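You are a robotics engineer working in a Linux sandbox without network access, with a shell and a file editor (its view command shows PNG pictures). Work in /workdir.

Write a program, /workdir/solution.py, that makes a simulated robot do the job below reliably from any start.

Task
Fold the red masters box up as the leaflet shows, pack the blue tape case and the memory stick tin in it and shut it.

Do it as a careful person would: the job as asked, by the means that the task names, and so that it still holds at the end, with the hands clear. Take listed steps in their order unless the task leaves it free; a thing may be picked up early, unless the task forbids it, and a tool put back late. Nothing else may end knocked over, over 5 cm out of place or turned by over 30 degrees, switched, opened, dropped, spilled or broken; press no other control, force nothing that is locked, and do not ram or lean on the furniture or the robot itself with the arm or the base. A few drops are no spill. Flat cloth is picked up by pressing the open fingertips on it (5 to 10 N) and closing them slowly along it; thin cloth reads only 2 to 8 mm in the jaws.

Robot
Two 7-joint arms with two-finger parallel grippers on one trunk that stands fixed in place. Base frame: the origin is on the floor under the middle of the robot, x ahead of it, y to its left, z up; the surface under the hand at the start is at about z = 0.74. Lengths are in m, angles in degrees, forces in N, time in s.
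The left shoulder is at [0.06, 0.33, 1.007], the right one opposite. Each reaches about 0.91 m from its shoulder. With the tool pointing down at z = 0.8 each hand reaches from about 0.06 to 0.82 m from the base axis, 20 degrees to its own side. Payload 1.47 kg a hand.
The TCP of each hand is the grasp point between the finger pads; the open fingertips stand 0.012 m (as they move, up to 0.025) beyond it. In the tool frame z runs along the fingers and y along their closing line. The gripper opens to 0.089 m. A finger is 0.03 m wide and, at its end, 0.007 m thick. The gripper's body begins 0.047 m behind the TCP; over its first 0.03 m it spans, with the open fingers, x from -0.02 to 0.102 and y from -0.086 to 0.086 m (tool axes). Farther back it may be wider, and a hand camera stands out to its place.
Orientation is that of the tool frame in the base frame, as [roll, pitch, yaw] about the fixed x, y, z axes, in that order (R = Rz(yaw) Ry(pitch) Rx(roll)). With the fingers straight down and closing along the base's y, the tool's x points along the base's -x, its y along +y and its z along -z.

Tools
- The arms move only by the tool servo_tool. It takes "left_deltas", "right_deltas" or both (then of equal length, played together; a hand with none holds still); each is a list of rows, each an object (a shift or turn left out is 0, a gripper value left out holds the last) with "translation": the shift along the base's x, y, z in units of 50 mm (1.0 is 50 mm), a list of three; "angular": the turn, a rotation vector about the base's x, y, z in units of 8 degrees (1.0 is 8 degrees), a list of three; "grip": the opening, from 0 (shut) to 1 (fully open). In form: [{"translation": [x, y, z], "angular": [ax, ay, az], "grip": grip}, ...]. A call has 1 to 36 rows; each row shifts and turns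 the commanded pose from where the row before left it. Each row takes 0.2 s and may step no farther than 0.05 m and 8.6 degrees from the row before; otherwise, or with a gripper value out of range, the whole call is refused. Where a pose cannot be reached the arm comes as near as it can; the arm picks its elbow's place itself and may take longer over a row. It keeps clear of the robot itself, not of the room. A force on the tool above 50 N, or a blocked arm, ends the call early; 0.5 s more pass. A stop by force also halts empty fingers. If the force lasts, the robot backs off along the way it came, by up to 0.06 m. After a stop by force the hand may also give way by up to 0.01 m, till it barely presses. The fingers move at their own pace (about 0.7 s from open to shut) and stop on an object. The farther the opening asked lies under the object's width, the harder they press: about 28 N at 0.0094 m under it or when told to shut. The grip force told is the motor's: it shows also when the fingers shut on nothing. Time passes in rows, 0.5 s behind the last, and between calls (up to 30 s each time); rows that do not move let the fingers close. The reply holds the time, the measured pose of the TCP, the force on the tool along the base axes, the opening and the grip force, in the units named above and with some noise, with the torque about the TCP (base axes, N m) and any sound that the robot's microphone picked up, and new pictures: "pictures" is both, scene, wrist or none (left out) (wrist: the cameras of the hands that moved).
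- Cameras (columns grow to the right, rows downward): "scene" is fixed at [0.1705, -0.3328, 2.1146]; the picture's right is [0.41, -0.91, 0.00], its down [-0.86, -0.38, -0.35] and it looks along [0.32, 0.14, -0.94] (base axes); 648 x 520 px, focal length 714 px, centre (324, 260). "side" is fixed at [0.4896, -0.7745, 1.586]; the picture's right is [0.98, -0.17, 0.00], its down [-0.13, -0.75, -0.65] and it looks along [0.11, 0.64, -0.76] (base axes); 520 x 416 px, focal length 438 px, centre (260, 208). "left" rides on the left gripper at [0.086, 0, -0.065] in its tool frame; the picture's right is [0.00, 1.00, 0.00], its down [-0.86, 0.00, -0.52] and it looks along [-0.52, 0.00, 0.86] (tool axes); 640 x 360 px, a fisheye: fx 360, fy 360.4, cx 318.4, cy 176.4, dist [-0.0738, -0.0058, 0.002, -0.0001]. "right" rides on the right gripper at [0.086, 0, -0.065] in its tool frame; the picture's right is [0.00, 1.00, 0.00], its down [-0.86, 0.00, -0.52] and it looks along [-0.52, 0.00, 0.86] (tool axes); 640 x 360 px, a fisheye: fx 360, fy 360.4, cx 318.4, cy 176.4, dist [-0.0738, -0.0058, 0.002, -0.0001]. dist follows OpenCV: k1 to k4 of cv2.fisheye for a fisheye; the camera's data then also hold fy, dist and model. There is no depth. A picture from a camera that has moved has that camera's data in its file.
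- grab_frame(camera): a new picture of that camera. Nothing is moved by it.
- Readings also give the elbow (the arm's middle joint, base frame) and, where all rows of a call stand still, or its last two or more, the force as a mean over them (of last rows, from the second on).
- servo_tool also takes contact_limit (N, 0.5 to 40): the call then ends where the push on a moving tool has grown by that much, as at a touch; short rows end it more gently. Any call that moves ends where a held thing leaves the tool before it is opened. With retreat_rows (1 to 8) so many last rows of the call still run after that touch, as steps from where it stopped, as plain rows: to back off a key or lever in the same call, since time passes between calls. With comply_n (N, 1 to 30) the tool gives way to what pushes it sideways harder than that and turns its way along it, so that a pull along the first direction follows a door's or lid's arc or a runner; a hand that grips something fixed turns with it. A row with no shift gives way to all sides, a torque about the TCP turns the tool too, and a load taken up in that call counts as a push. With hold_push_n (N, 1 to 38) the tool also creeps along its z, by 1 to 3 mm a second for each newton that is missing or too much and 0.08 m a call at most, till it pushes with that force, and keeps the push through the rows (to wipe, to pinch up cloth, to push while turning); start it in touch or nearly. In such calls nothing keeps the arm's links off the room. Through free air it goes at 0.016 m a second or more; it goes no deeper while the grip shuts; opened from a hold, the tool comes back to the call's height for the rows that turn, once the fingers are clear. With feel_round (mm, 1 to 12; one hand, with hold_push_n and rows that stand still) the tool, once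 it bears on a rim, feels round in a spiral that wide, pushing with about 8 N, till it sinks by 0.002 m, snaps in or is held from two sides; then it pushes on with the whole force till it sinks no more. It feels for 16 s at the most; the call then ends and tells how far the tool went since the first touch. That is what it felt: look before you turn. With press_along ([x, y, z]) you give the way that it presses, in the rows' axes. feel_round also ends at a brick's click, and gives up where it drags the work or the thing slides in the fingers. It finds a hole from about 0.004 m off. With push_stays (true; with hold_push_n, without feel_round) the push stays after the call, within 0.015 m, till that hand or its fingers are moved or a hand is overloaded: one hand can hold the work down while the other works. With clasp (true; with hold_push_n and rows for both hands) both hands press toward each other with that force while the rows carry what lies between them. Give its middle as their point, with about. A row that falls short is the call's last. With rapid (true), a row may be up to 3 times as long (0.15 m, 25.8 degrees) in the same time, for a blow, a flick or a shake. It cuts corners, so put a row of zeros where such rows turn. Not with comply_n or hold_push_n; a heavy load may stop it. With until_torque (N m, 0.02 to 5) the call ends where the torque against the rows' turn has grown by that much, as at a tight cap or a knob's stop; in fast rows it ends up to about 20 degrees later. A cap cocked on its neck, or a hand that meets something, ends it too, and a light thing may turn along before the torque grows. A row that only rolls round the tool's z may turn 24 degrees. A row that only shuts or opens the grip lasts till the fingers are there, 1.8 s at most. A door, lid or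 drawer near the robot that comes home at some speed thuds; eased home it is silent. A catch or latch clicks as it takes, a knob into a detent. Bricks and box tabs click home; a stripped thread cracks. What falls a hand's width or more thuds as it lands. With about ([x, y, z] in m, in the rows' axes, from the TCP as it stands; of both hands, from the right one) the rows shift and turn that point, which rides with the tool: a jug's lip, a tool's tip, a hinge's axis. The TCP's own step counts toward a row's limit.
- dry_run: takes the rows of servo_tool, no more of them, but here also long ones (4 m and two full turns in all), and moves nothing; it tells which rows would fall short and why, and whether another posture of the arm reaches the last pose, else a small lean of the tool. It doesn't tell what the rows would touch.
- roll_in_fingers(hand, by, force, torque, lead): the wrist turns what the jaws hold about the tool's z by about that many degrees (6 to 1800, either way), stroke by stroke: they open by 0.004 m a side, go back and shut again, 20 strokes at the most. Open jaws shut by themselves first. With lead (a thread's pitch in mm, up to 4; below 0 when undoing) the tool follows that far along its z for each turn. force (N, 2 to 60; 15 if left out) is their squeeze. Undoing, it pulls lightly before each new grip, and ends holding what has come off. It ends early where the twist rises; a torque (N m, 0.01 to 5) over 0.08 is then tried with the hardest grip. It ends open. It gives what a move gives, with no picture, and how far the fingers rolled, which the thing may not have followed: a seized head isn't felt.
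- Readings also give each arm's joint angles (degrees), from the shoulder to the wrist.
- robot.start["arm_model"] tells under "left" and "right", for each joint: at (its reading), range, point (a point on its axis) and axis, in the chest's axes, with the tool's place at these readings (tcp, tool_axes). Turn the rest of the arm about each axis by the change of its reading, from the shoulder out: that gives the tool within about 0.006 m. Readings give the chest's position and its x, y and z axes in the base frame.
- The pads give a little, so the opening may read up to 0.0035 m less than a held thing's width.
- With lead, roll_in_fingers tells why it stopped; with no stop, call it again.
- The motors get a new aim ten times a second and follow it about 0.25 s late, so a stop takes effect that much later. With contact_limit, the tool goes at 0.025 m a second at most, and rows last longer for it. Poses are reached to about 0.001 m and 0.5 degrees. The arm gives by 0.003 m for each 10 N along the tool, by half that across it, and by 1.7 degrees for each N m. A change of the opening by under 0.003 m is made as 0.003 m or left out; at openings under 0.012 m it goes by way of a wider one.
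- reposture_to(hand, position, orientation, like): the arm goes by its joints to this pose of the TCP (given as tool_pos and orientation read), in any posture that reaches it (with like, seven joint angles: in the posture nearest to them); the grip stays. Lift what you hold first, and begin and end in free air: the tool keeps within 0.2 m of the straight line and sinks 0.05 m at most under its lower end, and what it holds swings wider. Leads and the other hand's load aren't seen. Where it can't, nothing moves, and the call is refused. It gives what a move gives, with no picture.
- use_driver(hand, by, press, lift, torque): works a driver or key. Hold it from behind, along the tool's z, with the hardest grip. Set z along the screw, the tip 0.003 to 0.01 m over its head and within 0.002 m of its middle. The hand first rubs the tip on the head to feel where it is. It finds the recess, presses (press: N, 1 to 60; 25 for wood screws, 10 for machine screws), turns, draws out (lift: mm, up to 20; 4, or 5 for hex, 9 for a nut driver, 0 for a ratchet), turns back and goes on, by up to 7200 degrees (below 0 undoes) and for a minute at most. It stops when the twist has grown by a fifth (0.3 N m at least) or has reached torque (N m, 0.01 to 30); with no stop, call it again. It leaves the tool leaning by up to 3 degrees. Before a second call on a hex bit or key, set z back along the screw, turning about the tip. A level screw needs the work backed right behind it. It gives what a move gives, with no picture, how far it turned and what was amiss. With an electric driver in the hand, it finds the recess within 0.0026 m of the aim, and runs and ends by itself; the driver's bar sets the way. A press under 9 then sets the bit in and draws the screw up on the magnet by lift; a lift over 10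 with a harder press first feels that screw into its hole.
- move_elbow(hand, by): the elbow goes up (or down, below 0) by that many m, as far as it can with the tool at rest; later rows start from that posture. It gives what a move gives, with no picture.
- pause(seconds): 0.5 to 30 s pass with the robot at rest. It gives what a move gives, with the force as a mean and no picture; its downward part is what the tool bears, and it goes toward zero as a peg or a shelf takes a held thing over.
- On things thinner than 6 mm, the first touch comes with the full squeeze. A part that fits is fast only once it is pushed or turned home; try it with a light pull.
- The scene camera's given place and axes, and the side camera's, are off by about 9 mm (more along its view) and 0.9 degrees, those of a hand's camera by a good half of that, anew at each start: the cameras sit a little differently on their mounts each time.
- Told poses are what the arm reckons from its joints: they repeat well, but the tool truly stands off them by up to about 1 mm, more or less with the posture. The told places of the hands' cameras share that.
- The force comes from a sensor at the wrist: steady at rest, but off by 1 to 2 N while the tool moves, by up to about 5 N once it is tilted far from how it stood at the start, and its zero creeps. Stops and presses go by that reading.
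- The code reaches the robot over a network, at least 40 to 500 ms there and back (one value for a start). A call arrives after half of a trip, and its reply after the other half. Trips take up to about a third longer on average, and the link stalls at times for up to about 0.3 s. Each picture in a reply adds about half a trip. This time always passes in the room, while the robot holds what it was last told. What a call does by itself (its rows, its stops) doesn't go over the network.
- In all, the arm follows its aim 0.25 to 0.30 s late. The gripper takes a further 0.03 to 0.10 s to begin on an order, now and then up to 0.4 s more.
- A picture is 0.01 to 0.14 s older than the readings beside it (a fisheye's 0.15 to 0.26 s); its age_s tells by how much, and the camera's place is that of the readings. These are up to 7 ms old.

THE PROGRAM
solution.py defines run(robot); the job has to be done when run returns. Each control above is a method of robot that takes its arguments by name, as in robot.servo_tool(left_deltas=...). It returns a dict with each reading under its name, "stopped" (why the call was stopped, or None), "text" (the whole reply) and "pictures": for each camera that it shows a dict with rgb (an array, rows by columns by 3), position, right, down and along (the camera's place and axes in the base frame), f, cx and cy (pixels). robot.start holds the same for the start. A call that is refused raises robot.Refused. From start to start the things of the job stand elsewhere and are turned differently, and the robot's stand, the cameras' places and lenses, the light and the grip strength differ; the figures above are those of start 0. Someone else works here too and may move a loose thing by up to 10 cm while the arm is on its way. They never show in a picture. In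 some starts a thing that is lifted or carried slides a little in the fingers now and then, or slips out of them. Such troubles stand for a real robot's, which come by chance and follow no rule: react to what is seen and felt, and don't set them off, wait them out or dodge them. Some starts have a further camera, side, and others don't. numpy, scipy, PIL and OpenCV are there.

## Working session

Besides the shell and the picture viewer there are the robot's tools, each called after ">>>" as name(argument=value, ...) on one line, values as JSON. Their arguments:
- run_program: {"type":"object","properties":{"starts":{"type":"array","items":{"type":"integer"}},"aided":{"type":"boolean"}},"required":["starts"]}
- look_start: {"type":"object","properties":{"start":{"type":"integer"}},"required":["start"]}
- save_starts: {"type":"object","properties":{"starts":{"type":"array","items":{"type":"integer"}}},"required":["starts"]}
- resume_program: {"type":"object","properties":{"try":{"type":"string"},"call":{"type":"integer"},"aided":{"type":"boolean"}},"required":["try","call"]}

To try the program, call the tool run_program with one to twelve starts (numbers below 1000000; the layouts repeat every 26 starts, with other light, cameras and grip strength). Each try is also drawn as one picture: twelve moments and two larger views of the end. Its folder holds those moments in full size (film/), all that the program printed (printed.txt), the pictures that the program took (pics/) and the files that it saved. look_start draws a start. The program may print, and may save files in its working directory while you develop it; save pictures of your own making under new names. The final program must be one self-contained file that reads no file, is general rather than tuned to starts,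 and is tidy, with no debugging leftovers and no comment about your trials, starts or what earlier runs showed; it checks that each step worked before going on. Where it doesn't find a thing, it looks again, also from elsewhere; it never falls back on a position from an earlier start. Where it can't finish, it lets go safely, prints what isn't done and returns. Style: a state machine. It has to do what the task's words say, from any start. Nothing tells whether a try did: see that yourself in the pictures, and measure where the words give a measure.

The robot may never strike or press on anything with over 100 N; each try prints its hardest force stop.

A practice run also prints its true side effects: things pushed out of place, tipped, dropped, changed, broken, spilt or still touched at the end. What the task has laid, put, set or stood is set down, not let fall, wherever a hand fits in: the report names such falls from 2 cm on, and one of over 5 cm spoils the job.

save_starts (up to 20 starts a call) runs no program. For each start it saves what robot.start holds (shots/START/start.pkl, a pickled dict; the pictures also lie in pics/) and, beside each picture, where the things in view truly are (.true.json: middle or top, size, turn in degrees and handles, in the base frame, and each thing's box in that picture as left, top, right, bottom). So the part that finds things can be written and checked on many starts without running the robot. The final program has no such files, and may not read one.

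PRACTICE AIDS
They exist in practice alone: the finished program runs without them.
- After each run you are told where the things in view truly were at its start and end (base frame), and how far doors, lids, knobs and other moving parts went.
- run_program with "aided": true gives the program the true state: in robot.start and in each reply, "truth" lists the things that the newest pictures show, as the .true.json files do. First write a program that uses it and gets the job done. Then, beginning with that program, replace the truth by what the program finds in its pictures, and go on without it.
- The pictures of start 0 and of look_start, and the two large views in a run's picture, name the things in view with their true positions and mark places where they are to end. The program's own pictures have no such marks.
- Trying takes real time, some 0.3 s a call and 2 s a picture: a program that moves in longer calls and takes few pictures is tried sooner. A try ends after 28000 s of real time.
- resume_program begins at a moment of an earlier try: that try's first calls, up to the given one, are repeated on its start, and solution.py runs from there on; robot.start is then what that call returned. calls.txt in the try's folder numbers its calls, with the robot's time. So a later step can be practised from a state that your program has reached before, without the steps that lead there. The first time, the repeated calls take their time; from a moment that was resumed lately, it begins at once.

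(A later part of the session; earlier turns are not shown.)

```bash
cd /workdir; wc -l src/*; cat src/1_base.py src/2_*.py
```

```text
   75 src/1_base.py
  249 src/2_hand.py
   76 src/3_box.py
  227 src/4_vision.py
  267 src/5_folding.py
  395 src/6_job.py
 1289 total
"""Fold the masters box, pack the tape case and the tin in it, and shut it.

Lengths are in mm, angles in degrees and forces in N; z = 0 is the table top.
The box frame has its origin in the middle of the box's floor, x toward the lid
and y toward its left side.
"""
import re
from collections import namedtuple

import cv2
import numpy as np
from scipy.optimize import least_squares
from scipy.spatial.transform import Rotation

TABLE_HEIGHT = 740.0
FULL_OPENING = 88.9


class StepFailed(Exception):
    """A step did not have its effect; it may be tried again."""


def sin(angle):
    return np.sin(np.radians(angle))


def cos(angle):
    return np.cos(np.radians(angle))


def wrap(angle, middle=0.0):
    return (angle - middle + 180) % 360 - 180 + middle


def either_way(angle, wanted):
    """This direction or the opposite one, whichever is nearer to the wanted one."""
    return angle + 180 * round((wanted - angle) / 180)


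def turn_z(angle):
    return Rotation.from_euler('z', angle, degrees=True)


def to_mm(position):
    return np.array(position) * 1000 - [0, 0, TABLE_HEIGHT]


def to_metres(point):
    return list((point + [0, 0, TABLE_HEIGHT]) / 1000)


class Frame:
    """A place and a heading on the table."""

    def __init__(self, x=0.0, y=0.0, yaw=0.0):
        self.x, self.y, self.yaw = x, y, yaw
        self.origin = np.array([x, y, 0.0])
        self.turn = turn_z(yaw)
        self.matrix = self.turn.as_matrix()

    def to_world(self, points):
        return np.asarray(points, float) @ self.matrix.T + self.origin

    def to_local(self, points):
        return (np.asarray(points, float) - self.origin) @ self.matrix

    def distance(self, other):
        return np.hypot(self.x - other.x, self.y - other.y)

    def near(self, other, distance, angle):
        return self.distance(other) < distance and abs(wrap(self.yaw - other.yaw)) < angle


WORLD = Frame()


# ---------------------------------------------------------------- hands

def tip(x, y, z, azimuth, lean=(0, 0), width=0):
    """A hand pose: the middle of the fingertips, the way that the camera stands out,
    the lean of the hand's upper end toward x and y, and the opening."""
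    return np.array([x, y, z, azimuth, *lean, width], float)


def lean_turn(lean):
    return Rotation.from_rotvec(np.radians([-lean[1], lean[0], 0]))


def corner(point, offset, azimuth, lean=(0, 0), width=0):
    """The pose that brings the spot at a level offset from the fingertips' middle to a point."""
    middle = np.array(point, float) - lean_turn(lean).apply([*offset, 0])
    return tip(*middle, azimuth, lean, width)


def changed(pose, z=None, width=None):
    pose = pose.copy()
    if z is not None:
        pose[2] = z
    if width is not None:
        pose[6] = width
    return pose


def finger_reach(width):
    """How far the fingertips stand beyond the TCP at this opening."""
    return np.sqrt(55 ** 2 - (width / 2 - 9) ** 2) - 30


def widened(pose, width):
    """An upright pose with another opening and the same TCP."""
    return changed(pose, pose[2] + finger_reach(pose[6]) - finger_reach(width), width)


class Hand:
    """One arm. Paths are lists of tip poses in a frame."""

    FINGERS_DOWN = Rotation.from_euler('x', 180, degrees=True)
    STILL = {'translation': [0, 0, 0]}

    def __init__(self, robot, name):
        self.robot, self.name = robot, name
        self.side = 1 if name == 'left' else -1
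        self.shoulder = np.array([60.0, 330.0 * self.side])
        self.mid_azimuth = -35 * self.side
        self.parking = tip(300, 450 * self.side, 220, 90 * self.side)
        self.reading = robot.start
        self.clicks = 0
        self.holding = False
        self.load = None
        self.width = self.opening()
        self.aim = self.tool()

    def tool(self):
        return (to_mm(self.reading[self.name + '_tool_pos']),
                Rotation.from_euler('xyz', self.reading[self.name + '_orientation'], degrees=True))

    def opening(self):
        return self.reading[self.name + '_opening'] * 1000

    def force(self, frame):
        force = self.reading.get(self.name + '_mean force', self.reading[self.name + '_wrist_force'])
        return np.array(force) @ frame.matrix

    def measured(self, frame):
        return self._pose_of(frame, *self.tool(), self.opening())

    def aimed(self, frame):
        return self._pose_of(frame, *self.aim, self.width)

    def nearest_in_reach(self, frame, x, y):
        offset = frame.to_world([x, y, 0])[:2] - self.shoulder
        return frame.to_local([*(self.shoulder + offset * min(1, 660 / np.linalg.norm(offset))), 0])[:2]

    def _pose_of(self, frame, tcp, turn, width):
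        middle = frame.to_local(tcp + turn.apply([0, 0, finger_reach(width)]))
        local = frame.turn.inv() * turn
        up = local.apply([0, 0, -1])
        lean = up[:2] * np.degrees(np.arccos(min(1, up[2]))) / max(1e-9, np.hypot(*up[:2]))
        out = (lean_turn(lean).inv() * local).apply([1, 0, 0])
        azimuth = wrap(np.degrees(np.arctan2(out[1], out[0])), self.mid_azimuth - frame.yaw)
        return tip(*middle, azimuth, lean, width)

    def _tool_at(self, frame, pose):
        turn = frame.turn * lean_turn(pose[4:6]) * turn_z(pose[3]) * self.FINGERS_DOWN
        return frame.to_world(pose[:3]) - turn.apply([0, 0, finger_reach(pose[6])]), turn

    def _servo(self, rows, **options):
        self.reading = self.robot.servo_tool(**{self.name + '_deltas': rows}, **options)
        self.clicks += sum(line.count('click') for line in self.reading['text'].split('\n') if 'heard' in line)
        return self.reading['stopped']

    def move(self, frame, path, step=45, still=0, **options):
        """Follow the path in rows of at most step mm. Tells whether a touch ended it."""
        poses, last = [], self.aimed(frame)
        for pose in np.atleast_2d(path).copy():
            pose[3] = wrap(pose[3], self.mid_azimuth - frame.yaw)
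            change = pose - last
            travel = np.linalg.norm(change[:3]) + 0.45 * np.linalg.norm(change[4:6])
            count = int(np.ceil(max(travel / step, np.linalg.norm(change[3:6]) / 8, 1) - 1e-6))
            poses += [last + change * (i + 1) / count for i in range(count)]
            last = pose
        return self._follow([(*self._tool_at(frame, p), p[6]) for p in poses + [last] * still], **options)

    def _follow(self, targets, **options):
        while targets:
            rows, taken = [], []
            while targets and len(rows) < 36:
                tcp, turn, width = targets.pop(0)
                shift = (tcp - self.aim[0]) / 50
                twist = np.degrees((turn * self.aim[1].inv()).as_rotvec()) / 8
                count = int(max(np.linalg.norm(shift), np.linalg.norm(twist) / 1.05)) + 1
                if rows and len(rows) + count > 36:
                    targets.insert(0, (tcp, turn, width))
                    break
                row = {'translation': list(shift / count), 'angular': list(twist / count)}
                if abs(width - self.width) > 1e-6:
                    row['grip'] = float(np.clip(width / FULL_OPENING, 0, 1))
                rows += [row] * count
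                taken += [(tcp, turn, width)] * count
                self.aim, self.width = (tcp, turn), width
            stopped = self._servo(rows, **options)
            if not stopped and 'out of reach' not in self.reading['text']:
                continue
            self.aim = self.tool()
            if stopped and 'as was asked' in stopped:
                return True
            self.width = self.opening()
            if not stopped or 'held thing left' not in stopped:
                raise StepFailed(f'the {self.name} arm {stopped or "cannot reach"}')
            self.check_load()
            row = int(re.search(r'row (\d+)', stopped).group(1))
            targets = taken[min(row, len(taken)) - 1:] + targets
        return False

    def fly(self, frame, path, **options):
        """Move through free air, and count from where the hand then truly stands."""
        self.move(frame, path, still=2, **options)
        self.aim = self.tool()

    def travel(self, frame, pose, height=110):
        """Go up to this height at least, across, and down to a pose in free air."""
        if self.holding:
            self.rise()
        here = self.aimed(frame)
        self.fly(frame, [changed(here, max(here[2], height)), changed(pose, max(pose[2], height)), pose])

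    def lower(self, frame, pose):
        """Come down from above to a pose between things, gently on the last part."""
        above = changed(pose, max(55, pose[2] + 15))
        self.travel(frame, above, min(110, max(above[2], self.aimed(frame)[2])))
        if self.move(frame, pose, still=2, contact_limit=7):
            raise StepFailed(f'the {self.name} hand met something on its way down')

    def grip(self, width):
        self._follow([(*self.aim, width)] * 3)

    def take(self, width, thickness):
        """Close to this width on a thing of this thickness."""
        self.grip(width)
        self.load = thickness
        self.check_load()

    def check_load(self):
        if self.load and abs(self.opening() - self.load) > 3.5:
            self.release()
            raise StepFailed(f'the {self.name} hand does not hold its load')

    def release(self):
        width, self.load = max(36, self.opening() + 14), None
        self.grip(min(width, FULL_OPENING))

    def set_down(self):
        """Lower the load, if there is one, till it stands on something, and let go of it."""
        if self.load:
            self.move(WORLD, changed(self.aimed(WORLD), 0), contact_limit=5)
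            self.release()

    def park(self, height=110):
        if np.linalg.norm(self.aimed(WORLD)[:3] - self.parking[:3]) > 10:
            try:
                self.rise(height)
                self.travel(WORLD, self.parking)
            except StepFailed:
                self.reposture(self.parking)

    def wait(self, seconds):
        self.reading = self.robot.pause(seconds=seconds)

    def press(self, force, give=0.23):
        """Bear down on what lies just under the fingertips, and keep that push up. The arm gives
        outward under it (mm for each N), which a shift toward the shoulder makes up for."""
        inward = self.shoulder - self.aim[0][:2]
        shift = {'translation': [*(inward / np.linalg.norm(inward) * give * force / 50 / 6), 0]}
        self.holding = True
        stopped = self._servo([self.STILL] * 3 + [shift] * 6 + [self.STILL] * 3,
                              hold_push_n=force, push_stays=True, press_along=[0, 0, -1])
        self.aim = self.tool()
        if stopped:
            raise StepFailed(f'the {self.name} arm {stopped}')

    def rise(self, z=110):
        """Go straight up to this height, if the hand is under it."""
        pose = self.aimed(WORLD)
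        for _ in range(2 if self.holding else 1):
            self.fly(WORLD, changed(pose, z=max(z, pose[2])))
        self.holding = False

    def slide_with(self, frame, stations):
        """Take what the hand pinches, which stands at frame, through these frames."""
        pose, targets = self.aimed(frame), []
        for goal in stations:
            change = np.array([goal.x - frame.x, goal.y - frame.y, goal.yaw - frame.yaw])
            count = int(max(np.hypot(*change[:2]) / 15, abs(change[2]) / 4)) + 1
            for i in range(count):
                between = Frame(*([frame.x, frame.y, frame.yaw] + change * (i + 1) / count))
                targets.append((*self._tool_at(between, pose), self.width))
            frame = goal
        self._follow(targets)

    def reposture(self, pose):
        """Go to a pose by the joints, with the elbow up and the wrist in the middle of its range."""
        tcp, turn = self._tool_at(WORLD, pose)
        like = self._joints_for(np.array(to_metres(tcp)), turn, [35, 10, 0, 110, 0, 60, self.side * pose[3] + 35])
        self.reading = self.robot.reposture_to(hand=self.name, position=to_metres(tcp), like=like,
                                               orientation=list(turn.as_euler('xyz', degrees=True)))
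        self.aim = self.tool()

    def _joints_for(self, position, turn, seed):
        start = self.robot.start
        model = start['arm_model'][self.name]
        chest, axes = np.array(start['chest position']), np.array(start['chest axes'])
        points, directions = np.array(model['point']) @ axes + chest, np.array(model['axis']) @ axes
        directions /= np.linalg.norm(directions, axis=1)[:, None]

        def error(joints):
            tcp = np.array(model['tcp']) @ axes + chest
            tool = Rotation.from_matrix((np.array(model['tool_axes']) @ axes).T)
            for i in reversed(range(7)):
                joint = Rotation.from_rotvec(directions[i] * np.radians(joints[i] - model['at'][i]))
                tcp, tool = joint.apply(tcp - points[i]) + points[i], joint * tool
            return np.r_[tcp - position, 0.3 * (tool * turn.inv()).as_rotvec(), 1e-4 * (joints - seed)]

        return list(least_squares(error, np.array(seed, float)).x)
```

```bash
cd /workdir; cat src/3_box.py src/4_vision.py
```

```text
# ---------------------------------------------------------------- the box

CARD = 3.0
FRONT_HINGE, BACK_HINGE, SIDE_HINGE, EAR_HINGE = -71.5, 71.5, 91.5, 68.0
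WALL, WALL_TOP, INNER_WALL = 38.1, 6.8, 35.0
LID_HINGE, FLAP_HINGE, WING_HINGE = 109.6, 242.5, 87.0
WING, FLAP = 29.5, 31.0
RIM = WALL + CARD


def mirrored(half):
    return half + [(x, -y) for x, y in reversed(half)]


def blank_panels():
    """name: (parent, a point on its hinge, the way that it stands out when flat, its outline when flat)"""
    panels = {
        'floor': (None, (BACK_HINGE, 0), (-1, 0), mirrored([(-71.5, 91.5), (71.5, 91.5)])),
        'front': ('floor', (FRONT_HINGE, 0), (-1, 0), mirrored([(-109.6, 91.5), (-71.5, 91.5)])),
        'wall top': ('front', (-109.6, 0), (-1, 0), mirrored([(-116.4, 88.5), (-109.6, 88.5)])),
        'inner': ('wall top', (-116.4, 0), (-1, 0),
                  mirrored([(-152, 32), (-155.3, 36), (-155.3, 64), (-152, 68), (-152, 86), (-116.4, 88.5)])),
        'back': ('floor', (BACK_HINGE, 0), (1, 0), mirrored([(71.5, 91.5), (109.6, 91.5)])),
        'lid': ('back', (LID_HINGE, 0), (1, 0), mirrored([(109.6, 87), (242.5, 87)])),
        'flap': ('lid', (FLAP_HINGE, 0), (1, 0), mirrored([(242.5, 82.5), (273.3, 70.5)])),
    }
    ears = {-1: [(-68, 95), (-117, 95), (-117, 117.5), (-96.5, 127.5), (-68, 127.5)],
            1: [(68, 95), (114.5, 95), (114.5, 117), (95, 127.5), (68, 127.5)]}
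    wing = [(116.5, 87), (117.5, 93), (128, 104.5), (139, 112), (151, 116.7), (226, 116.7), (236.5, 87)]
    for s in (1, -1):
        panels['side', s] = ('floor', (0, s * SIDE_HINGE), (0, s),
                             [(-68, s * 91.5), (-68, s * 129.5), (68, s * 129.5), (68, s * 91.5)])
        panels['wing', s] = ('lid', (0, s * WING_HINGE), (0, s), [(x, s * y) for x, y in wing])
        for end in (1, -1):
            panels['ear', s, end] = (('side', s), (end * EAR_HINGE, 0), (end, 0), [(x, s * y) for x, y in ears[end]])
    return panels


class BoxShape:
    """The card's panels, and points along their borders, for any fold angles."""

    def __init__(self):
        self.panels = blank_panels()
        self.rows, points, normals = {}, [], []
        for name, (_, _, _, outline) in self.panels.items():
            outline, first = np.array(outline, float), len(points)
            sense = np.sign(cv2.contourArea(outline.astype(np.float32), oriented=True))
            for a, b in zip(outline, np.roll(outline, -1, axis=0)):
                length = np.linalg.norm(b - a)
                count = int(length / 4) + 1
                points += [a + (b - a) * (i + 0.5) / count for i in range(count)]
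                normals += [np.array([b[1] - a[1], a[0] - b[0]]) * sense / length] * count
            self.rows[name] = slice(first, len(points))
        self.flat = np.c_[points, np.full(len(points), CARD / 2)]
        self.flat_normals = np.c_[normals, np.zeros(len(points))]

    def folded(self, angles):
        """The border points in the middle of the card, their outward normals and the panels' normals."""
        placed = {None: (np.eye(3), np.zeros(3))}
        points, outward, faces = (np.empty_like(self.flat) for _ in range(3))
        for name, (parent, hinge, out, _) in self.panels.items():
            matrix, shift = placed[parent]
            if angles.get(name):
                fold = lean_turn(-np.array(out) * angles[name]).as_matrix()
                pivot = np.array([*hinge, CARD / 2])
                matrix, shift = matrix @ fold, shift + matrix @ (pivot - fold @ pivot)
            placed[name], rows = (matrix, shift), self.rows[name]
            points[rows] = self.flat[rows] @ matrix.T + shift
            outward[rows] = self.flat_normals[rows] @ matrix.T
            faces[rows] = matrix[:, 2]
        return points, outward, faces


BOX = BoxShape()


# ---------------------------------------------------------------- seeing

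class View:
    """A picture and its camera. mount is the camera's error: a shift and a turn in its own axes."""

    def __init__(self, picture, mount):
        self.rgb = np.asarray(picture['rgb'], np.float32)
        self.lens, self.mount = picture, mount
        self.on_hand = picture.get('model') == 'fisheye'
        self.position = to_mm(picture['position'])
        self.axes = np.array([picture['right'], picture['down'], picture['along']])
        red, green, blue = cv2.split(self.rgb)
        self.redness = np.minimum(red - green, red - 2 * green + blue)
        self.red = cv2.GaussianBlur(self.redness, (0, 0), 0.8) > 0.2 * (red + green) + 4

    def project(self, points, mount=None):
        mount = self.mount if mount is None else mount
        turn = Rotation.from_rotvec(np.radians(mount[3:])).as_matrix()
        seen = ((points - self.position) @ self.axes.T - mount[:3]) @ turn
        lens = self.lens
        if self.on_hand:
            radius = np.maximum(np.hypot(seen[..., 0], seen[..., 1]), 1e-9)
            angle = np.minimum(np.arctan2(radius, seen[..., 2]), 1.5)
            scale = angle * np.polyval([*lens['dist'][::-1], 1], angle ** 2) / radius
        else:
            scale = 1 / np.maximum(seen[..., 2], 1)
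        return seen[..., :2] * scale[..., None] * [lens['f'], lens.get('fy', lens['f'])] + [lens['cx'], lens['cy']]

    def inside(self, pixels, margin=3):
        return np.all((pixels >= margin) & (pixels < np.array(self.rgb.shape[1::-1]) - 1 - margin), axis=-1)

    def from_above(self, frame, half_x, half_y, z, scale):
        """The plane at height z round a frame, with x along the columns and y along the rows, and its points."""
        x, y = np.meshgrid(np.arange(-half_x, half_x + scale / 2, scale), np.arange(-half_y, half_y + scale / 2, scale))
        points = frame.to_world(np.dstack([x, y, np.full_like(x, z)]))
        return sample(self.rgb, self.project(points)), points


def sample(image, pixels):
    pixels = pixels.astype(np.float32)
    return cv2.remap(image, pixels[..., 0], pixels[..., 1], cv2.INTER_LINEAR)


def box_mask(view, pixels):
    mask = np.zeros(view.red.shape, np.uint8)
    for rows in BOX.rows.values():
        cv2.fillPoly(mask, [np.round(pixels[rows] * 8).astype(np.int32)], 1, shift=3)
    return mask


def match_outline(view, frame, angles, reach):
    """Pair points of the box's expected outline with the red edge found within reach mm of them.
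    Gives the points' numbers, their offsets to the seen face, the edges' pixels, the normals in
    mm per pixel, and how many points were looked for where there is light enough to tell."""
    points, outward, faces = BOX.folded(angles)
    eye = frame.to_local(view.position)
    facing = np.sum((eye - points) * faces, axis=1) / np.linalg.norm(eye - points, axis=1)
    offsets = faces * np.sign(facing)[:, None] * CARD / 2
    points = points + offsets
    pixels = view.project(frame.to_world(points))
    along = view.project(frame.to_world(points + np.cross(faces, outward))) - pixels
    normals = along[:, ::-1] * [1, -1] / np.maximum(np.linalg.norm(along, axis=1), 1e-6)[:, None]
    normals *= np.sign(np.sum((view.project(frame.to_world(points + outward)) - pixels) * normals, axis=1))[:, None]
    mm_per_pixel = np.linalg.norm(eye - points, axis=1) / view.lens['f']
    mask = cv2.dilate(box_mask(view, pixels), np.ones((2, 2), np.uint8)).astype(np.float32)
    beyond = pixels[:, None] + normals[:, None] * np.array([3, 5, 8])[:, None]
    free = (sample(mask, beyond).max(axis=1) < 0.1) & view.inside(pixels, 8) & (np.abs(facing) > 0.2)
    rows = np.flatnonzero(free)
    if len(rows) == 0:
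        return rows, offsets[rows], pixels[rows], normals[rows], 0
    span = int(reach / np.median(mm_per_pixel[rows])) + 5
    steps = np.arange(-span, span + 1)
    lines = pixels[rows, None] + normals[rows, None] * steps[:, None]
    redness, colour = sample(view.redness, lines), sample(view.rgb, lines)
    inner, outer = redness[:, :-6], redness[:, 6:]
    card = inner > 0.2 * (colour[:, :-6, 0] + colour[:, :-6, 1]) + 4
    ground = (outer < 0.25 * inner) & (colour[:, 6:].max(axis=2) > 45) & view.inside(lines[:, 6:])
    half = (inner + outer) / 2
    crossing = card & ground & (redness[:, 3:-3] >= half) & (redness[:, 4:-2] < half)
    nearest = np.argmin(np.where(crossing, np.abs(steps[3:-3]), 1e3), axis=1)
    hit = np.flatnonzero(crossing.any(axis=1))
    at = nearest[hit]
    high, low = redness[hit, at + 3], redness[hit, at + 4]
    distance = steps[at + 3] + (high - half[hit, at]) / (high - low)
    found = rows[hit]
    lit = colour[:, span - 3:span + 4].max(axis=2).min(axis=1) > 50
    return (found, offsets[found], pixels[found] + normals[found] * distance[:, None],
            normals[found] * mm_per_pixel[found, None], int(np.sum(lit | crossing.any(axis=1))))


def fit_box(views, frame, angles, loose=(), calibrate=False, reaches=(14, 7, 4, 3)):
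    """Fit the box's place, the fold angles named in loose and, with calibrate, the cameras'
    mounts to the red outline. Gives the frame, the angles, and the points that fit: number and share."""
    mounts = list({id(view.mount): view.mount for view in views}.values()) if calibrate else []
    start = np.array([frame.x, frame.y, frame.yaw, *[angles[name] for name in loose], *np.zeros(6 * len(mounts))], float)
    spread = np.array([100, 100, 30, *[10] * len(loose), *[4, 4, 4, 0.5, 0.5, 0.5] * len(mounts)])

    def unpack(values):
        own = {id(mount): values[3 + len(loose) + 6 * i:][:6] for i, mount in enumerate(mounts)}
        return Frame(*values[:3]), {**angles, **dict(zip(loose, values[3:]))}, own

    def gaps(values):
        place, folds, own = unpack(values)
        points = BOX.folded(folds)[0]
        return np.concatenate([
            np.sum((view.project(place.to_world(points[rows] + offsets), own.get(id(view.mount))) - pixels) * normals, axis=1)
            for view, (rows, offsets, pixels, normals, _) in zip(views, matches)])

    values = start.copy()
    for reach in reaches:
        place, folds, _ = unpack(values)
        matches = [match_outline(view, place, folds, reach) for view in views]
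        for _ in range(4):
            gap = gaps(values)
            slopes = np.array([gaps(values + 0.01 * unit) - gap for unit in np.eye(len(values))]).T / 0.01
            weights = 1 / (1 + (gap / (reach / 4)) ** 2) ** 2 / 2
            values += np.linalg.solve(slopes.T @ (slopes * weights[:, None]) + np.diag(1.0 / spread ** 2),
                                      (start - values) / spread ** 2 - slopes.T @ (weights * gap))
            values[3:3 + len(loose)] = np.maximum(values[3:3 + len(loose)], -3)
        for mount in mounts:
            mount[:] = unpack(values)[2][id(mount)]
    fitting = int(np.sum(np.abs(gaps(values)) < 2))
    return (*unpack(values)[:2], fitting, fitting / max(1, sum(match[4] for match in matches)))


def search_box(view, angles, yaws):
    """A rough place for the box, at one of these yaws, from its red patch in a view of the whole table, or None."""
    area = Frame(600, 0)
    points = view.from_above(area, 400, 560, CARD, 8)[1]
    red = sample(view.red.astype(np.float32), view.project(points)) > 0.5
    count, labels, stats, _ = cv2.connectedComponentsWithStats(
        cv2.morphologyEx(red.astype(np.uint8), cv2.MORPH_CLOSE, np.ones((2, 2), np.uint8)))
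    if count < 2:
        return None
    middle = points[labels == 1 + np.argmax(stats[1:, cv2.CC_STAT_AREA])].mean(axis=0)
    shape = BOX.folded(angles)[0]
    seen = cv2.blur(view.red.astype(np.float32), (3, 3)) - 0.5
    best, best_score = None, 0
    for yaw in yaws:
        origin = middle - turn_z(yaw).apply((shape.min(axis=0) + shape.max(axis=0)) / 2)
        pixels = view.project(Frame(*origin[:2], yaw).to_world(shape))
        mask = box_mask(view, pixels)
        left, top, width, height = cv2.boundingRect(mask)
        if width == 0:
            continue
        around = np.pad(seen, 25)[top:top + height + 50, left:left + width + 50]
        scores = cv2.matchTemplate(around, mask[top:top + height, left:left + width].astype(np.float32), cv2.TM_CCORR)
        _, score, _, shift = cv2.minMaxLoc(scores)
        if score > best_score:
            base = view.project(origin)
            slopes = np.array([view.project(origin + unit) - base for unit in np.eye(3)[:2]]).T
            best, best_score = Frame(*(origin[:2] + np.linalg.solve(slopes, np.array(shift) - 25)), yaw), score
    return best


SHARP, FAINT = 0.2, 0.05


class Item:
    """A flat thing to pack. Its frame has x along its length."""

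    def __init__(self, name, size, blue):
        self.name, self.blue = name, blue
        self.length, self.width, self.height = size
        self.frame = None

    def corners(self):
        return self.frame.to_world([(a * self.length / 2, b * self.width / 2, 0) for a in (1, -1) for b in (1, -1)])


def top_edges(view, item, frame, reach, scale):
    """For each spot within reach mm of frame: how sharp the two ends and the two sides of the item's top
    would be, if it lay there along frame's x. Gives the two maps and their spots."""
    rim = int(item.length / 2 / scale) + 4
    half = (int(reach / scale) + rim) * scale
    image, points = view.from_above(frame, half, half, item.height, scale)
    seen = cv2.erode(image.any(axis=2).astype(np.uint8), np.ones((7, 7), np.uint8))
    image, maps = np.log(cv2.GaussianBlur(image, (0, 0), 1.2 if scale < 2 else 0.7) + 20), []
    for axis, size, other in ((1, item.length, item.width), (0, item.width, item.length)):
        band = int((other / 2 - 8) / scale) * 2 + 1
        slope = cv2.blur(np.gradient(image, axis=axis) * seen[..., None], (1, band) if axis else (band, 1))
        slack = np.ones((1, max(3, int(3.5 / scale))))
        edges = cv2.dilate(np.sqrt(np.linalg.norm(slope, axis=2) / scale), slack if axis else slack.T)
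        apart = round(size / 2 / scale)
        maps.append((np.roll(edges, apart, axis) * np.roll(edges, -apart, axis))[rim:-rim, rim:-rim])
    return *maps, points[rim:-rim, rim:-rim]


def search_item(view, item, area, half_x, half_y):
    """The places in the area where the item may lie, best first."""
    peaks, tried, places = [], [], []
    for yaw in range(0, 180, 6):
        ends, sides, points = top_edges(view, item, Frame(area.x, area.y, yaw), np.hypot(half_x, half_y), 2)
        score = np.minimum(ends, sides) * np.all(np.abs(area.to_local(points))[..., :2] < [half_x, half_y], axis=2)
        best = (score > FAINT / 2) & (score == cv2.dilate(score, np.ones((15, 15))))
        peaks += [(value, Frame(x, y, yaw)) for value, (x, y, _) in zip(score[best], points[best])]
    for _, frame in sorted(peaks, key=lambda peak: -peak[0]):
        if len(tried) < 12 and not any(frame.distance(other) < 20 for other in tried) \
                and colours_fit(view, item, frame):
            tried.append(frame)
            places.append(fit_item(view, item, frame, 5, 6))
    least = SHARP if view.on_hand else FAINT
    return [frame for frame, sharpness in sorted(places, key=lambda place: -place[1])
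            if sharpness > least and colours_fit(view, item, frame)]


def fit_item(view, item, frame, reach=20, turn=40):
    """The place near frame where the item's top shows best, and how sharp its edges are there."""
    for scale, reach, turns in ((1, reach, np.arange(-turn, turn + 1, 3)), (0.5, 4, np.arange(-3, 3.1, 0.5))):
        results = []
        for yaw in frame.yaw + turns:
            ends, sides, points = top_edges(view, item, Frame(frame.x, frame.y, yaw), reach, scale)
            score = ends * sides
            best = np.unravel_index(np.argmax(cv2.GaussianBlur(score, (0, 0), 1 / scale)), score.shape)
            results.append((score[best], min(ends[best], sides[best]), *points[best][:2], yaw))
        _, sharpness, *place = max(results)
        frame = Frame(*place)
    return frame, sharpness


def colours_fit(view, item, frame):
    """Both items bear a light label. Glare may hide the tape case's blue, but the tin never shows any."""
    red, green, blue = cv2.split(view.from_above(frame, item.length / 2 - 3, item.width / 2 - 3, item.height, 1)[0] + 10)
    is_blue = np.mean(blue / red > 1.5 * np.percentile(blue / red, 25)) > 0.035
    labelled = np.percentile(green, 75) > 0.9 * np.median(view.rgb[::4, ::4, 1]) and np.mean(red > 1.6 * green) < 0.05
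    return labelled and (item.blue or not is_blue)
```

```bash
cd /workdir; cat src/5_folding.py
```

```text
# ---------------------------------------------------------------- folding moves, in the box's frame

def lift_edge(hand, box, hinge, out, length, azimuth):
    """Raise a panel that lies flat: push a pad against its free edge, and follow the edge upward."""
    push = 15

    def pad(distance, z):
        return corner([*(hinge + out * distance), z], out * 20, azimuth, out * 7, 40)

    def height():
        return hand.measured(box)[2] - pad(0, 0)[2]

    distance, z = length + 12, -1.5
    hand.lower(box, pad(distance, 4))
    free = hand.force(box)
    for advance in [9] + [4] * 9:
        hand.move(box, pad(distance, z), step=3, still=2)
        force = hand.force(box) - free
        z = max(-6, z + np.clip((force[2] - 5) * 0.4, -1.5, 1.5))
        if force[:2] @ out > push - 1.5:
            break
        distance -= advance if advance > 4 else min(advance, push - force[:2] @ out)
    else:
        raise StepFailed('the pad found no edge to push')
    ground, reached = height(), 0
    z += 0.4 * np.clip(force[2], 0, 5)
    for angle in (7, 15, 24, 34, 45, 56):
        felt = (hand.force(box) - free)[:2] @ out
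        if felt < 4:
            break
        z += max(0, length * sin(angle) - height() + ground)
        distance -= np.clip(push * cos(angle) - felt + 1, -2, 6) + length * (cos(reached) - cos(angle))
        reached = angle
        hand.move(box, pad(distance, z), step=3, still=2)
    hand.move(box, [pad(length + 6, length * 0.7), pad(length + 10, 45)], step=15)
    if reached < 34:
        raise StepFailed('the edge slipped off the pad')


def overfold(hand, box, hinge, out, length, azimuth, top):
    """Push a raised panel over to the angle top with the shut fingers, and hold it till its crease has set."""
    half = abs(out @ [cos(azimuth), sin(azimuth)]) * 8 + 7

    def finger(distance, z):
        return tip(*(hinge + out * (distance + half)), z, azimuth)

    def behind(angle, radius=length - 7):
        return finger(radius * cos(angle) + 1.5 * sin(angle), 1.5 + radius * sin(angle) - 1.5 * cos(angle))

    hand.lower(box, finger(length + 6, 4))
    hand.move(box, [finger(length - 4, 4), finger(length * cos(45) - 4, 8), finger(length * cos(65) - 3, 16)], step=4)
    height = behind(top, length)[2]
    end = finger(length * cos(top) - 6, height)
    hand.move(box, [behind(angle) for angle in np.linspace(90, top - 15, 5)] + [end], step=6, still=4)
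    for _ in range(3):
        short = hand.measured(box)[2] - height
        if short < 0.5:
            break
        end[2] -= short
        hand.move(box, end, still=3)
    hand.wait(3)
    hand.move(box, [changed(end, length + 8), finger(10, 70)], step=6)


def fold_ear(hand, box, side, end):
    """Sweep an ear of a standing side inward, well past square."""
    def behind(angle, z=None):
        along, normal = np.array([end * cos(angle), -side * sin(angle)]), np.array([end * sin(angle), side * cos(angle)])
        place = [end * EAR_HINGE, side * 93] + 28 * along + (1.5 + np.abs(normal) @ [7, 15]) * normal
        return tip(*place, z or np.interp(angle, [60, 110, 130], [6, 14, 7]), 90 * side)

    hand.lower(box, behind(-55))
    hand.move(box, [behind(angle) for angle in range(-45, 146, 10)], still=12)
    hand.move(box, [behind(angle) for angle in range(125, 59, -20)] + [behind(60, 70)])


def square_side(hand, box, side):
    """Nudge a side inward till its ears stand on the floor."""
    hand.lower(box, tip(0, side * 122, 30, 90 * side))
    hand.move(box, tip(0, side * 103, 30, 90 * side), step=2, contact_limit=4)
    hand.move(box, [tip(0, side * 122, 32, 90 * side), tip(0, side * 130, 70, 90 * side)])


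def strip_point(folds, distance, offset=1.5):
    """A point (x, z) on the outer face of the inner wall, for the three fold angles of the front strip."""
    point, angle = np.array([FRONT_HINGE, 1.5]), 0
    for fold, length in zip(folds, (WALL, WALL_TOP, distance)):
        angle += fold
        point = point + length * np.array([-cos(angle), sin(angle)])
    return point + offset * np.array([-sin(angle), -cos(angle)])


def raise_front(hand, box):
    """Raise the flat front strip. One finger lifts its edge a little by friction, the other gets under it."""
    def fingers(x, z, drop=0, twist=0, lean=0):
        return corner([x - 25 * abs(sin(twist)), 0, z - drop * 22 / 51], (15, 0), -twist,
                      (lean, -np.degrees(np.arcsin(drop / 51))), 44)

    def under(angle):
        if angle > 70:
            x, z = strip_point((angle, 0, 0), 17)
            return fingers(x + 4, z, lean=-20)
        lean, depth = np.interp(angle, [10, 30], [0, 20]), np.interp(angle, [10, 50], [8, 18])
        x, z = strip_point((angle, 0, 0), INNER_WALL + 0.6)
        return fingers(x + depth * sin(lean) + np.interp(angle, [10, 30], [6, 4]), z - depth * cos(lean), lean=-lean)

    hand.lower(box, fingers(-160, 4, twist=5))
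    free = hand.force(box)
    hand.move(box, fingers(-160, -2, twist=5), step=2, still=2)
    ground, x = hand.measured(box)[2] - 0.3, -149
    for _ in range(5):
        hand.move(box, fingers(x, ground, twist=5), step=3, still=2)
        missing = 8 + (hand.force(box) - free)[0]
        if missing < 1.5:
            break
        x += min(4, missing)
    else:
        raise StepFailed('the finger found no edge to push')
    hand.move(box, fingers(x + 1, ground + 15, 11, 5), step=3, still=1)
    hand.move(box, [fingers(x + 1, ground + 15, 11, twist) for twist in (2.5, 0, -2.5, -5)], still=1)
    hand.move(box, [fingers(x + 1, ground + 5, 0, -5), fingers(x + 1, ground + 5)], step=5, still=1)
    hand.move(box, [under(angle) for angle in (15, 20, 25, 30, 40, 50, 60, 70, 80, 90)], step=6, still=3)
    hand.move(box, [under(angle) for angle in (70, 50, 35)] + [fingers(-165, 45)], step=15)


def crease_wall_top(hand, box):
    """Pinch the raised strip just above its first crease, and bend it there by bringing the front wall down.
    Gives the box's frame as the fingers felt it."""
    def on_strip(front, lean):
        x, z = strip_point((front, 90 + lean - front, 0), 3.2 - WALL_TOP, 0)
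        return tip(x, 0, z, -90, (lean, 0))

    upright = widened(on_strip(90, 0), 60)
    hand.lower(box, upright - [42, 0, 0, 0, 0, 0, 0])
    hand.move(box, upright, step=8, still=2)
    hand.take(0, CARD)
    hand.move(box, [on_strip(front, min(27, 90 - front)) for front in np.linspace(80, 6, 9)], step=5)
    hand.wait(4)
    x, _, z = hand.measured(box)[:3] - 3.2 * np.array([sin(27), 0, cos(27)])
    shift = np.clip(x + np.sqrt(max(0, WALL ** 2 - (z - 1.5) ** 2)) - FRONT_HINGE, -4, 4)
    hand.move(box, [on_strip(front, 27) for front in range(20, 71, 10)], step=5, still=4)
    hand.release()
    hand.move(box, hand.aimed(box) + [20, 0, 45, 0, 0, 0, 0], step=10)
    return Frame(*box.to_world([shift, 0, 0])[:2], box.yaw)


def roll_inner_wall(hand, box):
    """With one pad outside the front wall, draw the inner wall down and against it with the other."""
    def pad(x, z, lean, width=None):
        width = width or (x + 78) / cos(lean)
        return corner([x, 0, z], (width / 2, 0), -90, (lean, 0), width)

    arc = [pad(FRONT_HINGE - 6 + 58 * sin(angle), 58 * cos(angle), -27, 40) for angle in range(-50, 31, 10)]
    hand.travel(box, arc[0], 95)
    hand.move(box, arc, step=5, still=1)
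    for z, lean in ((41, -20), (32, -15), (22, -8), (12, 0), (4, 0)):
        hand.move(box, pad(-48, z, lean), step=3, still=2)
    for z in (6, 11, 16, 21):
        hand.move(box, tip(-68, 0, z, -90), step=2.5, still=4)
        if hand.opening() < 10.5:
            break
    thickness = hand.opening()
    hand.grip(44)
    hand.rise(75)
    if thickness > 12:
        raise StepFailed('the inner wall did not come down')


def press_tabs_home(hand, box):
    """Press on the front wall's top; over each tab as well, if they have not both clicked."""
    for y in (0, 50, -50):
        hand.travel(box, tip(-66, y, 52, -90), 60)
        hand.move(box, tip(-66, y, 20, -90), step=2, contact_limit=8)
        hand.press(30)
        hand.rise(70)
        if hand.clicks >= 2:
            return


def crease_back_wall(hand, box):
    """With the front wall in the fingers, tip the tray up about the back wall's crease and down again."""
    x, y, z, azimuth = hand.aimed(box)[:4]
    path = [corner([BACK_HINGE + (1.5 - z) * -sin(angle), y, 1.5 + (z - 1.5) * cos(angle)], (BACK_HINGE - x, 0),
                   azimuth, (angle, 0)) for angle in range(0, 61, 5)]
    try:
        hand.move(box, path, step=15, still=5)
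    finally:
        hand.move(box, [pose for pose in path[::-1] if pose[4] < hand.aimed(box)[4] + 3], step=15, still=1)


def flatten_lid(hand, box, back):
    """Press the lid on the table and keep it there."""
    def on_lid(angle):
        return corner([BACK_HINGE + 88 * cos(angle), 0, 5 + 88 * sin(angle)], (-7, 0), -90, (-28, 0))

    hand.travel(box, on_lid(back + 15))
    hand.move(box, [on_lid(angle) for angle in np.linspace(back + 15, 0, 6)], step=6, still=2)
    hand.press(35, give=0)


def lid_point(back, lid, distance):
    """A point (x, z) on the lid's outer face."""
    angle = back + lid
    return np.array([BACK_HINGE + WALL * cos(back) + distance * cos(angle) + 1.5 * sin(angle),
                     1.5 + WALL * sin(back) + distance * sin(angle) - 1.5 * cos(angle)])


def raise_lid(pusher, holder, box, back):
    """Swing the lid up and half way over, while the holder keeps the front wall on the table."""
    def finger(point):
        return corner([point[0], 0, point[1]], (-15, 0), 0, (15, 0))

    def under_edge(angle):
        return lid_point(angle, 0, 134.4) - 25 * np.array([sin(15), cos(15)])

    holder.lower(box, tip(-75, 0, 47, 180, (-20, 0)))
    holder.press(15, give=0)
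    pusher.lower(box, finger(under_edge(back) + [20, -5]))
    pusher.move(box, [finger(under_edge(angle)) for angle in np.arange(back, 76, 5)]
                + [finger(lid_point(89, lid, 110)) for lid in (0, 10, 20, 30, 40)], step=10)


def tuck_lid(pusher, guide, box):
    """The pusher's open fingers bring the lid down and back the box, while the guide pushes the flap in."""
    lean, width, backing = 25, 58, BACK_HINGE + 3

    def cupped(lid):
        x = backing - width * cos(lean)
        return corner([x, 0, RIM + (BACK_HINGE - x) * cos(lid + 1) / sin(lid + 1)], (-width / 2, 0), -90, (lean, 0), width)

    def lower_lid(lid):
        goal = cupped(lid)
        pose = changed(pusher.aimed(box), goal[2] + pusher.aimed(box)[2] - pusher.measured(box)[2])
        for _ in range(4):
            pusher.move(box, pose, step=3, still=2)
            short = pusher.measured(box)[2] - goal[2]
            if short < 0.8:
                return
            if pusher.force(box)[2] > 22:
                break
            pose[2] -= min(5, 1.3 * short)
        raise StepFailed('the lid jams')

    def ramp(x, z=45):
        return corner([x, 0, z], (15, 0), 180, (-6, 0))

    x, z = lid_point(90, 40, 80)
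    pusher.move(box, [corner([x, 0, z], (-7, 0), -90, (lean, 0)), changed(cupped(42), cupped(42)[2] + 3)], step=5, still=2)
    guide.fly(box, [tip(-78, 0, 50, 180, (-20, 0)), tip(-108, 0, 52, 180, (-15, 0))], step=5)
    guide.fly(box, ramp(-90), step=10)
    guide.holding = False
    lower_lid(71)
    x = -54
    for _ in range(4):
        guide.move(box, ramp(x), step=4, still=2)
        pusher.reading = guide.reading
        short = ramp(-57)[0] - guide.measured(box)[0] + pusher.measured(box)[0] - cupped(71)[0]
        if short < 1:
            break
        x += min(6, 1.3 * short)
    lower_lid(80)
    guide.move(box, [ramp(-75), ramp(-130, 80)], step=6)
    lower_lid(87.5)
    pusher.wait(2)
    pusher.move(box, [pusher.aimed(box) + [3, 0, 12, 0, 0, 0, 0], pusher.aimed(box) + [10, 0, 50, 0, 0, 0, 0]], step=5)
```

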